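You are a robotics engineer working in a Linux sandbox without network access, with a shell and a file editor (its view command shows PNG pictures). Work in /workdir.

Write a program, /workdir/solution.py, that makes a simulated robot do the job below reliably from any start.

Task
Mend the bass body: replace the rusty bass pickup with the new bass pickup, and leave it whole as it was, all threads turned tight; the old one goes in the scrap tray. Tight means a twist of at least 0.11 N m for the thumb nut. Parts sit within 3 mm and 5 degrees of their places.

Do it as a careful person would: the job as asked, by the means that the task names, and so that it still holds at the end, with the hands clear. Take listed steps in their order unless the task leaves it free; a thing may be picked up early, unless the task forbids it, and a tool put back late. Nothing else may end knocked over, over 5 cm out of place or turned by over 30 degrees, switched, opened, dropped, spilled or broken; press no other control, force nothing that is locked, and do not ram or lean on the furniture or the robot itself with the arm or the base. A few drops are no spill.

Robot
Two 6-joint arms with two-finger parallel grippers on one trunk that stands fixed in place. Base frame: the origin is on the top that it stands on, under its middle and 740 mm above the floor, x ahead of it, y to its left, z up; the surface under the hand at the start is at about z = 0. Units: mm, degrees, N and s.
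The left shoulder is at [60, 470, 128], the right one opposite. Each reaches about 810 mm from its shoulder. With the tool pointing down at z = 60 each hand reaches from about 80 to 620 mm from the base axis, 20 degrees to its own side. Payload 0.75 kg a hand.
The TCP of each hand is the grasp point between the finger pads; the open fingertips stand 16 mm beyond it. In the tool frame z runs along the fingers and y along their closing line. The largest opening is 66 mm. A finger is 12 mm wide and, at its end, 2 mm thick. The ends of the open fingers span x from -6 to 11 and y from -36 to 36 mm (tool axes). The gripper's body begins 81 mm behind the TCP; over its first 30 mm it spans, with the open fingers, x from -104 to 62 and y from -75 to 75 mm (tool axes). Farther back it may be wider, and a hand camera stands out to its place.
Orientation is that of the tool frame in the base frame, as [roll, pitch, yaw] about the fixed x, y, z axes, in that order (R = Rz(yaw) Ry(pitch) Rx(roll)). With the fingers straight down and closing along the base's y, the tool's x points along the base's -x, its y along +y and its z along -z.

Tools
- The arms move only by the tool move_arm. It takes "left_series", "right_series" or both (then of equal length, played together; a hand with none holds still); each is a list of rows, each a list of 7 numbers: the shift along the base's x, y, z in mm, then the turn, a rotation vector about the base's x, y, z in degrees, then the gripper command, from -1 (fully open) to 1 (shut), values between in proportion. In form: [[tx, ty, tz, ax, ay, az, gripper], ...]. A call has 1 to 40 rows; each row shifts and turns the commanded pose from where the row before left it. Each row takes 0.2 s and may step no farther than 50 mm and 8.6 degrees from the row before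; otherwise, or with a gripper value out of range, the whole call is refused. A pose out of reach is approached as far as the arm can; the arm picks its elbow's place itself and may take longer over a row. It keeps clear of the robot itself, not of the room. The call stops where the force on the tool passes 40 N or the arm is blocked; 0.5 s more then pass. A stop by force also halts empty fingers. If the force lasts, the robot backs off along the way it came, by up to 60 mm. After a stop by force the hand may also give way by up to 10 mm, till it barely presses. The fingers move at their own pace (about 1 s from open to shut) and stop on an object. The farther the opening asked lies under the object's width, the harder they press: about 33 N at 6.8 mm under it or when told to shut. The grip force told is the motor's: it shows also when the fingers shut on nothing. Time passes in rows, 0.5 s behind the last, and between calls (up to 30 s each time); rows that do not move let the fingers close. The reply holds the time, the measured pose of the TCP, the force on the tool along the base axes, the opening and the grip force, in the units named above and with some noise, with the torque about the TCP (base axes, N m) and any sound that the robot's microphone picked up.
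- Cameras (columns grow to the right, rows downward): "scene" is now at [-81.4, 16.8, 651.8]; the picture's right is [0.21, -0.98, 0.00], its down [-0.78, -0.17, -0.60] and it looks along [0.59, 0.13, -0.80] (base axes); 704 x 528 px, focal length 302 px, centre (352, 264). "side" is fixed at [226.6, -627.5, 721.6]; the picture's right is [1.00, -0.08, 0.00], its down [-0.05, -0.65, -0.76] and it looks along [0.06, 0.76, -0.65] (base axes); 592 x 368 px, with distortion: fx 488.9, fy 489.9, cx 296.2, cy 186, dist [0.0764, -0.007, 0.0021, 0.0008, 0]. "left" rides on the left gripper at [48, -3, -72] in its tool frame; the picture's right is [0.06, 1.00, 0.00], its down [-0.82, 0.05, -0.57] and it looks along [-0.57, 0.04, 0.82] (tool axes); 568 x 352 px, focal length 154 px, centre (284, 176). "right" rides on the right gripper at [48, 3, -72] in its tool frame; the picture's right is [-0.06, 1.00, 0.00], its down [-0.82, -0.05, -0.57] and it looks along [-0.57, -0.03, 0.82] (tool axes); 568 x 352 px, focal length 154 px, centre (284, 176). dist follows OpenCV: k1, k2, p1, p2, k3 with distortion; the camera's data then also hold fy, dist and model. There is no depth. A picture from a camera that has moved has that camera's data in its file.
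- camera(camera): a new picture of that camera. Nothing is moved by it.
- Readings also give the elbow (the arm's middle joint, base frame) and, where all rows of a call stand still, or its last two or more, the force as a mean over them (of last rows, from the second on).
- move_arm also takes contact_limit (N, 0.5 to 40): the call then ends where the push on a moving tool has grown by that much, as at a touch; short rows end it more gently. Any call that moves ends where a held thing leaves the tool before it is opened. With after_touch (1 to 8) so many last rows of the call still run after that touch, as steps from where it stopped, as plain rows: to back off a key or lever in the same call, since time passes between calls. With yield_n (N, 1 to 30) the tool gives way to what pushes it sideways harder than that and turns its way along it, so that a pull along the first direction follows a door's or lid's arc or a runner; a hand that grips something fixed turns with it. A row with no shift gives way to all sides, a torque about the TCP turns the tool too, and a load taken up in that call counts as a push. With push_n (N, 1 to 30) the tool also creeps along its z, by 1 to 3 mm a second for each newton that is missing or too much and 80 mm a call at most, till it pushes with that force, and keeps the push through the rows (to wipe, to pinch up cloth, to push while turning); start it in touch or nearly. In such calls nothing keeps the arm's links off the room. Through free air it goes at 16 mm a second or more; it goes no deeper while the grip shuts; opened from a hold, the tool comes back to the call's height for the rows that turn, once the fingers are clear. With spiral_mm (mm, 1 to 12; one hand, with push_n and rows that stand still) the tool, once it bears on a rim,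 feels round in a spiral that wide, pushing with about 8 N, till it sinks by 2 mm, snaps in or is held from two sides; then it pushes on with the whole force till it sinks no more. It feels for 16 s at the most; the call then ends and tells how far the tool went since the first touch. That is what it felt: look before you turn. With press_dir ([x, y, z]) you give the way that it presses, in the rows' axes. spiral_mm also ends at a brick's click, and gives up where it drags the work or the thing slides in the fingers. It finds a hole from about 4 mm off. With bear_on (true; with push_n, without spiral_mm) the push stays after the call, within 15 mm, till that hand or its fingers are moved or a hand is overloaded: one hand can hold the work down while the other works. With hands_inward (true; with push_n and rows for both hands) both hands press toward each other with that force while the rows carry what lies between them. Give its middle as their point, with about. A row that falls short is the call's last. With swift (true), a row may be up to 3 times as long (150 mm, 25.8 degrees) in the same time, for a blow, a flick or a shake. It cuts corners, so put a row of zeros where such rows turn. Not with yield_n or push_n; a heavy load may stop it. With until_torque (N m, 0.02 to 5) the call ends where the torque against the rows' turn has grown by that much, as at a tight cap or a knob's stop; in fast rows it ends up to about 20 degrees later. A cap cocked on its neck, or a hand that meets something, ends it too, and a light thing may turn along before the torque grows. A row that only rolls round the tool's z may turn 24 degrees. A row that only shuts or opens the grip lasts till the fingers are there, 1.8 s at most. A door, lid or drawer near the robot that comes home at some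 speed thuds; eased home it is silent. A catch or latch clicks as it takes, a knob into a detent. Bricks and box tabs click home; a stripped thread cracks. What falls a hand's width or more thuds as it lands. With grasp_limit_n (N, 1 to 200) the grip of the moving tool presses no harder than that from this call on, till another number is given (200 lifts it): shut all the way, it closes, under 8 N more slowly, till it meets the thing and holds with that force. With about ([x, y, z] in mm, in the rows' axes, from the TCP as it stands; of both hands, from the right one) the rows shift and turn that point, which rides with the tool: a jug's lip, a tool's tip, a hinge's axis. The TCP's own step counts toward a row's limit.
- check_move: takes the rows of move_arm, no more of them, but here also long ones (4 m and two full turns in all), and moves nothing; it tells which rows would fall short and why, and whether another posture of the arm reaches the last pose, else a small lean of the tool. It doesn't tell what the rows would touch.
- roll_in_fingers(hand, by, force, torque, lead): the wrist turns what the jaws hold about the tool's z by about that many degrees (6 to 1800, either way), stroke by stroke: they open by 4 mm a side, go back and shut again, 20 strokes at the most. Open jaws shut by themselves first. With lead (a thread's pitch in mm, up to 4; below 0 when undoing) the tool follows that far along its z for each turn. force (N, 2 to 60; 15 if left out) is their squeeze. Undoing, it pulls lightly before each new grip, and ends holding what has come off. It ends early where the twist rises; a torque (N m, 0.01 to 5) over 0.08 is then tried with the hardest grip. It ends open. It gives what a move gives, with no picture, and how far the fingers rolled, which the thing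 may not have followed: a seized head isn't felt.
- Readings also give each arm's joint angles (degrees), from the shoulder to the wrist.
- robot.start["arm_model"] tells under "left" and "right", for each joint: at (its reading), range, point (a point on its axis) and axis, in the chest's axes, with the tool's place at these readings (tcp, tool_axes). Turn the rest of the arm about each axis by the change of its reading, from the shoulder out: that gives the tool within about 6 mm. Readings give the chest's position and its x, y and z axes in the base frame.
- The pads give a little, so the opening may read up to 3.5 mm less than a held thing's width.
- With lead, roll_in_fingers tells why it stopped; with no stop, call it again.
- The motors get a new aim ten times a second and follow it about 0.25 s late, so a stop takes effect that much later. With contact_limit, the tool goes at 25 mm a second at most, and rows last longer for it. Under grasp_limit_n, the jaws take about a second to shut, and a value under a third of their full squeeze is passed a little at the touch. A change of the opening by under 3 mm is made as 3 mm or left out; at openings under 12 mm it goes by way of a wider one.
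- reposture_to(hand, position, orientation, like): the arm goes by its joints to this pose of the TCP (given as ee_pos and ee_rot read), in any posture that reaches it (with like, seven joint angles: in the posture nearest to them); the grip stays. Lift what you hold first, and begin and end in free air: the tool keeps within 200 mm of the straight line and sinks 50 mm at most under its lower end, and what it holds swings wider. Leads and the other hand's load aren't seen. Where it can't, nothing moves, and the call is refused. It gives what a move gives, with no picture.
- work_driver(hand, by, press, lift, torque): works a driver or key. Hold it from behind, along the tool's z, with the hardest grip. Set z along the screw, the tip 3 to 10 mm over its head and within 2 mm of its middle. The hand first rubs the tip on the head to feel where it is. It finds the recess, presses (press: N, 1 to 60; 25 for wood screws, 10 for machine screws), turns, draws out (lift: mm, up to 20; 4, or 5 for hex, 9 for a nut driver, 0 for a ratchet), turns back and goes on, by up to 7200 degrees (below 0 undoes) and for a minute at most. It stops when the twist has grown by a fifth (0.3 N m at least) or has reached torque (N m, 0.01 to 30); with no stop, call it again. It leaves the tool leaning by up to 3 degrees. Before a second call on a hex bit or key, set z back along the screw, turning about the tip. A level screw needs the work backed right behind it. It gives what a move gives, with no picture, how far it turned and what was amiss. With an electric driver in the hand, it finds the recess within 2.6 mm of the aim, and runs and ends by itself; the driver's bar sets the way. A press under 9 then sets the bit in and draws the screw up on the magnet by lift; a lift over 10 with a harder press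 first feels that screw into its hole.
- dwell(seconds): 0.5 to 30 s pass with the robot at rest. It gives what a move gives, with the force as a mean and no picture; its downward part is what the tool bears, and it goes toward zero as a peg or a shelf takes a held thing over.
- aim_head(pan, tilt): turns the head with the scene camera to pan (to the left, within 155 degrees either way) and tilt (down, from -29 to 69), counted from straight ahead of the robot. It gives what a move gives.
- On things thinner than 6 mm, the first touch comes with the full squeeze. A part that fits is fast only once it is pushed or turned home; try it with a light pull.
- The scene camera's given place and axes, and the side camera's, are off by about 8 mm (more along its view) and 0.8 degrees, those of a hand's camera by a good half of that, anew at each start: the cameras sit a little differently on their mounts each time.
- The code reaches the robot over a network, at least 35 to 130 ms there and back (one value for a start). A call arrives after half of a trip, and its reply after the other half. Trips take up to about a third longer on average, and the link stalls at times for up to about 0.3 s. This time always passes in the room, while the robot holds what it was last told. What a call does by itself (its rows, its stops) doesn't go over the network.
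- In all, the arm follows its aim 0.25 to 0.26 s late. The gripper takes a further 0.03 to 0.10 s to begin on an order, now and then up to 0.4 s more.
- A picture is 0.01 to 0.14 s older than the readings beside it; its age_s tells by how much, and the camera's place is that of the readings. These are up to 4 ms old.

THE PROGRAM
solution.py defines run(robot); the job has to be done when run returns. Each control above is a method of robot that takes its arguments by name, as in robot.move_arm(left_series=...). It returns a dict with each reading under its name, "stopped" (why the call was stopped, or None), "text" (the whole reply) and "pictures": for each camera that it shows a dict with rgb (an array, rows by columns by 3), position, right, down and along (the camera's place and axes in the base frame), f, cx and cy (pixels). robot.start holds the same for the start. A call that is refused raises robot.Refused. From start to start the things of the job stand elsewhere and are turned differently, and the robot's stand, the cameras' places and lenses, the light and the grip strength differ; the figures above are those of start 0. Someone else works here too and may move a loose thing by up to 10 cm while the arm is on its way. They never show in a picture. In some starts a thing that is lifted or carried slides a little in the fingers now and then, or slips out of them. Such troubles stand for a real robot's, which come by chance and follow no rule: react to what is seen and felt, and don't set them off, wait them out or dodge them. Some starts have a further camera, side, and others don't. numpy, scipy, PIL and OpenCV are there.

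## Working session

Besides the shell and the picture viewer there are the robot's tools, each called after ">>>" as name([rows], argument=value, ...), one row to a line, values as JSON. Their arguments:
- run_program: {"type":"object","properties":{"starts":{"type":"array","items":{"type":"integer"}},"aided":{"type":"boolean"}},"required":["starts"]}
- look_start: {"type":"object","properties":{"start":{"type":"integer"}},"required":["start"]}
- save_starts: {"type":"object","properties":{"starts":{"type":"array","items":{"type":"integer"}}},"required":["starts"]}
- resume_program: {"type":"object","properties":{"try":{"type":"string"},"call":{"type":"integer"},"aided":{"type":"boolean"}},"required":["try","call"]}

Start 0 reads:
t: 0.0
left_ee_pos: [294.9, 194.6, 262.7]
left_ee_rot: [179.4, -0.5, 179.8]
left_ft_force: [0.0, 0.7, 0.0]
left_wrist_torque: [-0.01, -0.01, -0.01]
left_finger_gap: 66.0
left_gripper_force: 0.1
left_joint angles: [49.5, 1.4, 0.0, 81.7, 0.0, 97.8, 49.3]
left_elbow: [103.9, 419.0, 426.1]
right_ee_pos: [281.2, -64.4, 268.5]
right_ee_rot: [-179.2, -0.4, -179.8]
right_ft_force: [-0.2, 0.4, 0.3]
right_wrist_torque: [0.0, 0.0, 0.0]
right_finger_gap: 66.0
right_gripper_force: 0.1
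right_joint angles: [61.4, 24.8, 0.0, 47.1, 0.0, 109.0, 61.1]
right_elbow: [146.0, -311.9, 375.0]
chest position: [0.0, 0.0, 127.9]
chest axes: [[1.0, 0.0, 0.0], [0.0, 1.0, 0.0], [0.0, 0.0, 1.0]]
head pan, tilt: [12.1, 53.0]
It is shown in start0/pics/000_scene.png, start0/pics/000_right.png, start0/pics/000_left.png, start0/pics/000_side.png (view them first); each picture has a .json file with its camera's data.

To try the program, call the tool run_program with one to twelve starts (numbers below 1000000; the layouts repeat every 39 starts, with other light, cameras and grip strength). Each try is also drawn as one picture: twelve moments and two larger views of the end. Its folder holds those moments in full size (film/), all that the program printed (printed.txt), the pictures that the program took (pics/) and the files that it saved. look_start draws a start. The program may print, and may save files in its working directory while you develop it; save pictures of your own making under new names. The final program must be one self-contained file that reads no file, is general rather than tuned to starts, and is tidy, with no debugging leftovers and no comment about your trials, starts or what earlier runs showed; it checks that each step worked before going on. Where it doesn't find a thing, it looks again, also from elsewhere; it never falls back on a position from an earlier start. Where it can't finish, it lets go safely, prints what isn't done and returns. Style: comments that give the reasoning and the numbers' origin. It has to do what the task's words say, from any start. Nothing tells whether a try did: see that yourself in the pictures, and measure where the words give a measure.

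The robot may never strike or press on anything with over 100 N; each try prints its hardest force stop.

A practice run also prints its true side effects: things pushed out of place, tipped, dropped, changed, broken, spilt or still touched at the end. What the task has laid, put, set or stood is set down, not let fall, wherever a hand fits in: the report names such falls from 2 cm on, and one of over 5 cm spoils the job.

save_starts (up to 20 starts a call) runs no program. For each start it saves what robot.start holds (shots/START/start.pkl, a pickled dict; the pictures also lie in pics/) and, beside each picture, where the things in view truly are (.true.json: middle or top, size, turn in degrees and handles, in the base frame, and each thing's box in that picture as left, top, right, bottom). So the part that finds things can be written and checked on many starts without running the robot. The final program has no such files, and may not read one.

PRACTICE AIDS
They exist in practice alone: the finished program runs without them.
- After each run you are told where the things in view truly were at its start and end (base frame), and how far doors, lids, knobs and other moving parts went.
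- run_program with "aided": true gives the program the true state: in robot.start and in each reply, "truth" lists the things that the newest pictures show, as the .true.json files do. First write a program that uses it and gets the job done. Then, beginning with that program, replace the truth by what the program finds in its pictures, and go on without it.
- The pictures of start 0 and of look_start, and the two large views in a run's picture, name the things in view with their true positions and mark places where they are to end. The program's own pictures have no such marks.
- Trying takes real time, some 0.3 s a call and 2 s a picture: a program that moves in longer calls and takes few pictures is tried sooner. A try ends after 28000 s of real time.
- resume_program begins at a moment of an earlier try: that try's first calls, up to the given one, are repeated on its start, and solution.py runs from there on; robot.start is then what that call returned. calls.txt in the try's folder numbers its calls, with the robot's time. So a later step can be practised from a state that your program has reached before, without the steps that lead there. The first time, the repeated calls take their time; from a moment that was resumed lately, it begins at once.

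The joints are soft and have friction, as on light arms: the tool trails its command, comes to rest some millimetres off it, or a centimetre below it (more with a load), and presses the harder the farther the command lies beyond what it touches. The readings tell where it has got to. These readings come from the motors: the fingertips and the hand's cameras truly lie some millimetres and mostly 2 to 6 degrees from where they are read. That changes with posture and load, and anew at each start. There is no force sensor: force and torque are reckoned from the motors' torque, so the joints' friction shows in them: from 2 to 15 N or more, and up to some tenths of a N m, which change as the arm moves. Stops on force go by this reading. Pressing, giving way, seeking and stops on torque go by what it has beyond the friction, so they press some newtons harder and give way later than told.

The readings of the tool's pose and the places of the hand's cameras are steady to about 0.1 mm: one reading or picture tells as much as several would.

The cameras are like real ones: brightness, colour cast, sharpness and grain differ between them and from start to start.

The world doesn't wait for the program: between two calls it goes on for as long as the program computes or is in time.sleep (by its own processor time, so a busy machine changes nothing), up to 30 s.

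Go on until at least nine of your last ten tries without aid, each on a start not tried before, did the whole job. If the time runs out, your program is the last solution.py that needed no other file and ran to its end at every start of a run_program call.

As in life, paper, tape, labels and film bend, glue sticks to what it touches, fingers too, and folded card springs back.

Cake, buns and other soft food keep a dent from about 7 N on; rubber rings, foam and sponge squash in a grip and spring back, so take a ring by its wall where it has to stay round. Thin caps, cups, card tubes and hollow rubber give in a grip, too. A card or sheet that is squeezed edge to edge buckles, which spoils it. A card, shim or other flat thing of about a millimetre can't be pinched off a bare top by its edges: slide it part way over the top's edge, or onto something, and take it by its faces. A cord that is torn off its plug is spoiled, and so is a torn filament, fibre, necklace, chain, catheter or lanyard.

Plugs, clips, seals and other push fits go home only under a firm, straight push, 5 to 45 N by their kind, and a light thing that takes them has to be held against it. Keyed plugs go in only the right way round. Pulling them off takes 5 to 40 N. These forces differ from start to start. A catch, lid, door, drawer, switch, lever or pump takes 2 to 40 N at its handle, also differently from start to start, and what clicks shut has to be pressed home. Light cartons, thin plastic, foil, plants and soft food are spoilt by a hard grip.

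```bash
cd /workdir && ls -laR . | head -50 && cat start0/pics/*.json; nproc; python3 -V
```

```text
.:
total 16
drwxr-xr-x  4 agent agent 4096 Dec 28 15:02 .
drwxr-xr-x 22 root  root  4096 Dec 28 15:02 ..
drwxr-xr-x  2 agent agent 4096 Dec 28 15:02 pics
drwxr-xr-x  3 agent agent 4096 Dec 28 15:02 start0

./pics:
total 8
drwxr-xr-x 2 agent agent 4096 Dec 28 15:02 .
drwxr-xr-x 4 agent agent 4096 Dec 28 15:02 ..

./start0:
total 12
drwxr-xr-x 3 agent agent 4096 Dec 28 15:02 .
drwxr-xr-x 4 agent agent 4096 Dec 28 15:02 ..
drwxr-xr-x 2 agent agent 4096 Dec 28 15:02 pics

./start0/pics:
total 1496
drwxr-xr-x 2 agent agent   4096 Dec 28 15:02 .
drwxr-xr-x 3 agent agent   4096 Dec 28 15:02 ..
-rw-r--r-- 1 agent agent    193 Jan  1  1970 000_left.json
-rw-r--r-- 1 agent agent 288073 Jan  1  1970 000_left.png
-rw-r--r-- 1 agent agent    195 Jan  1  1970 000_right.json
-rw-r--r-- 1 agent agent 332837 Jan  1  1970 000_right.png
-rw-r--r-- 1 agent agent    192 Jan  1  1970 000_scene.json
-rw-r--r-- 1 agent agent 517279 Jan  1  1970 000_scene.png
-rw-r--r-- 1 agent agent    272 Jan  1  1970 000_side.json
-rw-r--r-- 1 agent agent 359456 Jan  1  1970 000_side.png
{"position": [247.7, 191.3, 334.0], "right": [-0.0569, 0.9983, 0.0121], "down": [0.8226, 0.04, 0.5673], "along": [0.5658, 0.0422, -0.8235], "f": 154.2, "cx": 284.0, "cy": 176.0, "age_s": 0.033}{"position": [234.2, -60.3, 341.1], "right": [0.056, 0.9983, -0.0147], "down": [0.8211, -0.0377, 0.5696], "along": [0.5681, -0.044, -0.8219], "f": 154.2, "cx": 284.0, "cy": 176.0, "age_s": 0.034}{"position": [-81.4, 16.8, 651.8], "right": [0.209, -0.9779, 0.0], "down": [-0.7813, -0.167, -0.6014], "along": [0.5882, 0.1257, -0.7989], "f": 302.5, "cx": 352.0, "cy": 264.0, "age_s": 0.041}{"position": [226.6, -627.5, 721.6], "right": [0.9967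, -0.0816, 0.0], "down": [-0.0529, -0.6454, -0.762], "along": [0.0622, 0.7595, -0.6476], "f": 488.9, "cx": 296.2, "cy": 186.0, "fy": 489.9, "dist": [0.0764, -0.007, 0.0021, 0.0008, 0], "model": "radial", "age_s": 0.024}2
Python 3.13.15
```

View /workdir/start0/pics/000_scene.png

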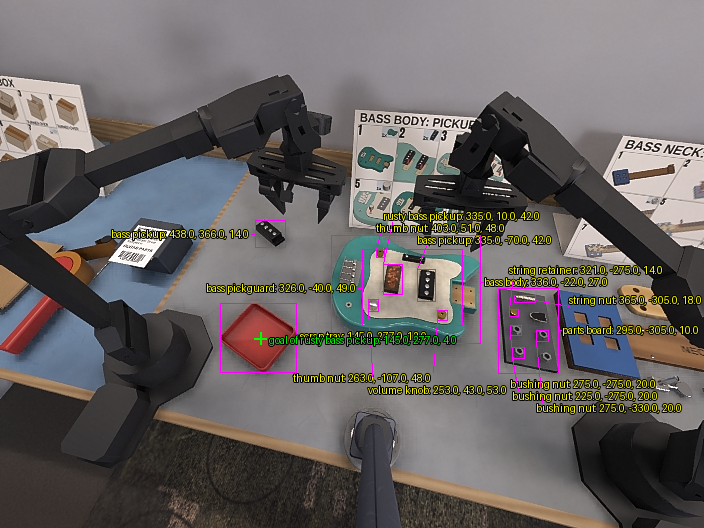

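View /workdir/start0/pics/000_right.png

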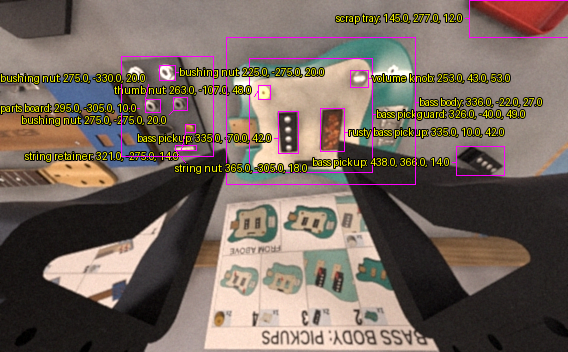

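View /workdir/start0/pics/000_left.png

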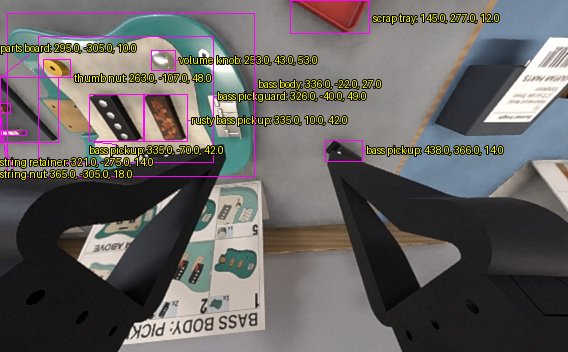

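View /workdir/start0/pics/000_side.png

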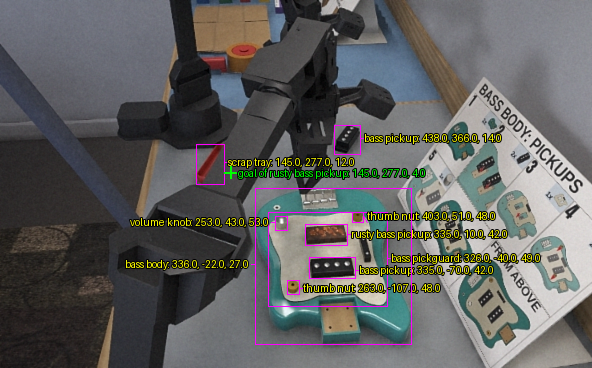

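>>> save_starts(starts=[0,1,2,3,4,5,6,7,8,9,10,11,12,13,14,15,16,17,18,19])

```text
shots/0: start.pkl, pics/000_scene.true.json, pics/000_right.true.json, pics/000_left.true.json, pics/000_side.true.json
shots/1: start.pkl, pics/000_scene.true.json, pics/000_right.true.json, pics/000_left.true.json, pics/000_side.true.json
shots/2: start.pkl, pics/000_scene.true.json, pics/000_right.true.json, pics/000_left.true.json, pics/000_side.true.json
shots/3: start.pkl, pics/000_scene.true.json, pics/000_right.true.json, pics/000_left.true.json, pics/000_side.true.json
shots/4: start.pkl, pics/000_scene.true.json, pics/000_right.true.json, pics/000_left.true.json, pics/000_side.true.json
shots/5: start.pkl, pics/000_scene.true.json, pics/000_right.true.json, pics/000_left.true.json, pics/000_side.true.json
shots/6: start.pkl, pics/000_scene.true.json, pics/000_right.true.json, pics/000_left.true.json, pics/000_side.true.json
shots/7: start.pkl, pics/000_scene.true.json, pics/000_right.true.json, pics/000_left.true.json, pics/000_side.true.json
shots/8: start.pkl, pics/000_scene.true.json, pics/000_right.true.json, pics/000_left.true.json, pics/000_side.true.json
shots/9: start.pkl, pics/000_scene.true.json, pics/000_right.true.json, pics/000_left.true.json, pics/000_side.true.json
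shots/10: start.pkl, pics/000_scene.true.json, pics/000_right.true.json, pics/000_left.true.json, pics/000_side.true.json
shots/11: start.pkl, pics/000_scene.true.json, pics/000_right.true.json, pics/000_left.true.json, pics/000_side.true.json
shots/12: start.pkl, pics/000_scene.true.json, pics/000_right.true.json, pics/000_left.true.json, pics/000_side.true.json
shots/13: start.pkl, pics/000_scene.true.json, pics/000_right.true.json, pics/000_left.true.json, pics/000_side.true.json
shots/14: start.pkl, pics/000_scene.true.json, pics/000_right.true.json, pics/000_left.true.json, pics/000_side.true.json
shots/15: start.pkl, pics/000_scene.true.json, pics/000_right.true.json, pics/000_left.true.json, pics/000_side.true.json
shots/16: start.pkl, pics/000_scene.true.json, pics/000_right.true.json, pics/000_left.true.json, pics/000_side.true.json
shots/17: start.pkl, pics/000_scene.true.json, pics/000_right.true.json, pics/000_left.true.json, pics/000_side.true.json
shots/18: start.pkl, pics/000_scene.true.json, pics/000_right.true.json, pics/000_left.true.json, pics/000_side.true.json
shots/19: start.pkl, pics/000_scene.true.json, pics/000_right.true.json, pics/000_left.true.json, pics/000_side.true.json
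```

```bash
cd /workdir && ls -R shots/0 && cat shots/0/pics/*scene.true.json
```

```text
shots/0:
pics
start.pkl

shots/0/pics:
000_left.json
000_left.png
000_left.true.json
000_right.json
000_right.png
000_right.true.json
000_scene.json
000_scene.png
000_scene.true.json
000_side.json
000_side.png
000_side.true.json
{"time_s": 0.0, "things": [{"name": "bass pickguard", "centre": [326.0, -40.0, 49.0], "size": [224.0, 197.0, 18.0], "yaw": -90.0, "tilt": 0, "foot_top_z": [40.0, 58.0], "box": [362, 249, 462, 325]}, {"name": "bass pickup", "centre": [335.0, -70.0, 42.0], "size": [34.0, 92.0, 27.0], "yaw": -90.0, "tilt": 0, "foot_top_z": [28.0, 55.0], "box": [417, 269, 435, 301]}, {"name": "bass pickup", "centre": [438.0, 366.0, 14.0], "size": [34.0, 92.0, 27.0], "yaw": -31.0, "tilt": 0, "foot_top_z": [0.0, 27.0], "box": [255, 220, 285, 247]}, {"name": "thumb nut", "centre": [403.0, 51.0, 48.0], "size": [19.0, 19.0, 11.0], "yaw": -90.0, "tilt": 0, "foot_top_z": [42.0, 54.0], "box": [376, 249, 384, 257]}, {"name": "thumb nut", "centre": [263.0, -107.0, 48.0], "size": [19.0, 19.0, 11.0], "yaw": -90.0, "tilt": 0, "foot_top_z": [43.0, 54.0], "box": [437, 310, 447, 320]}, {"name": "volume knob", "centre": [253.0, 43.0, 53.0], "size": [21.0, 21.0, 20.0], "yaw": -90.0, "tilt": 0, "foot_top_z": [43.0, 63.0], "box": [368, 299, 378, 311]}, {"name": "rusty bass pickup", "centre": [335.0, 10.0, 42.0], "size": [34.0, 92.0, 27.0], "yaw": -90.0, "tilt": 0, "foot_top_z": [28.0, 55.0], "box": [383, 264, 402, 294]}, {"name": "scrap tray", "top": [145.0, 277.0, 4.0], "size": [104.0, 124.0], "yaw": 159.0}, {"name": "bass body", "centre": [336.0, -22.0, 27.0], "size": [352.0, 264.0, 54.0], "yaw": -90.0, "tilt": 0, "foot_top_z": [0.0, 55.0], "box": [331, 235, 480, 343]}, {"name": "scrap tray", "centre":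 [145.0, 277.0, 12.0], "size": [110.0, 130.0, 24.0], "yaw": 159.0, "tilt": 0, "foot_top_z": [0.0, 24.0], "box": [220, 303, 296, 372]}, {"name": "bushing nut", "centre": [275.0, -275.0, 20.0], "size": [22.0, 22.0, 16.0], "yaw": -90.0, "tilt": 0, "foot_top_z": [12.0, 28.0], "box": [510, 325, 521, 335]}, {"name": "bushing nut", "centre": [225.0, -275.0, 20.0], "size": [22.0, 22.0, 16.0], "yaw": -90.0, "tilt": 0, "foot_top_z": [12.0, 28.0], "box": [512, 347, 524, 358]}, {"name": "string retainer", "centre": [321.0, -275.0, 14.0], "size": [16.0, 16.0, 19.0], "yaw": -180.0, "tilt": 0, "foot_top_z": [4.0, 23.0], "box": [509, 309, 518, 316]}, {"name": "parts board", "centre": [295.0, -305.0, 10.0], "size": [104.0, 184.0, 19.0], "yaw": -90.0, "tilt": 0, "foot_top_z": [0.0, 19.0], "box": [498, 288, 558, 373]}, {"name": "string nut", "centre": [365.0, -305.0, 18.0], "size": [6.0, 43.0, 11.0], "yaw": 0.0, "tilt": 0, "foot_top_z": [12.0, 23.0], "box": [514, 295, 535, 302]}, {"name": "bushing nut", "centre": [275.0, -330.0, 20.0], "size": [22.0, 22.0, 16.0], "yaw": -90.0, "tilt": 0, "foot_top_z": [12.0, 28.0], "box": [536, 330, 548, 341]}]}
```

>>> save_starts(starts=[20,21,22,23,24,25,26,27,28,29,30,31,32,33,34,35,36,37,38])

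```text
shots/20: start.pkl, pics/000_scene.true.json, pics/000_right.true.json, pics/000_left.true.json, pics/000_side.true.json
shots/21: start.pkl, pics/000_scene.true.json, pics/000_right.true.json, pics/000_left.true.json, pics/000_side.true.json
shots/22: start.pkl, pics/000_scene.true.json, pics/000_right.true.json, pics/000_left.true.json, pics/000_side.true.json
shots/23: start.pkl, pics/000_scene.true.json, pics/000_right.true.json, pics/000_left.true.json, pics/000_side.true.json
shots/24: start.pkl, pics/000_scene.true.json, pics/000_right.true.json, pics/000_left.true.json, pics/000_side.true.json
shots/25: start.pkl, pics/000_scene.true.json, pics/000_right.true.json, pics/000_left.true.json, pics/000_side.true.json
shots/26: start.pkl, pics/000_scene.true.json, pics/000_right.true.json, pics/000_left.true.json, pics/000_side.true.json
shots/27: start.pkl, pics/000_scene.true.json, pics/000_right.true.json, pics/000_left.true.json, pics/000_side.true.json
shots/28: start.pkl, pics/000_scene.true.json, pics/000_right.true.json, pics/000_left.true.json, pics/000_side.true.json
shots/29: start.pkl, pics/000_scene.true.json, pics/000_right.true.json, pics/000_left.true.json, pics/000_side.true.json
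shots/30: start.pkl, pics/000_scene.true.json, pics/000_right.true.json, pics/000_left.true.json, pics/000_side.true.json
shots/31: start.pkl, pics/000_scene.true.json, pics/000_right.true.json, pics/000_left.true.json, pics/000_side.true.json
shots/32: start.pkl, pics/000_scene.true.json, pics/000_right.true.json, pics/000_left.true.json, pics/000_side.true.json
shots/33: start.pkl, pics/000_scene.true.json, pics/000_right.true.json, pics/000_left.true.json, pics/000_side.true.json
shots/34: start.pkl, pics/000_scene.true.json, pics/000_right.true.json, pics/000_left.true.json, pics/000_side.true.json
shots/35: start.pkl, pics/000_scene.true.json, pics/000_right.true.json, pics/000_left.true.json, pics/000_side.true.json
shots/36: start.pkl, pics/000_scene.true.json, pics/000_right.true.json, pics/000_left.true.json, pics/000_side.true.json
shots/37: start.pkl, pics/000_scene.true.json, pics/000_right.true.json, pics/000_left.true.json, pics/000_side.true.json
shots/38: start.pkl, pics/000_scene.true.json, pics/000_right.true.json, pics/000_left.true.json, pics/000_side.true.json
```

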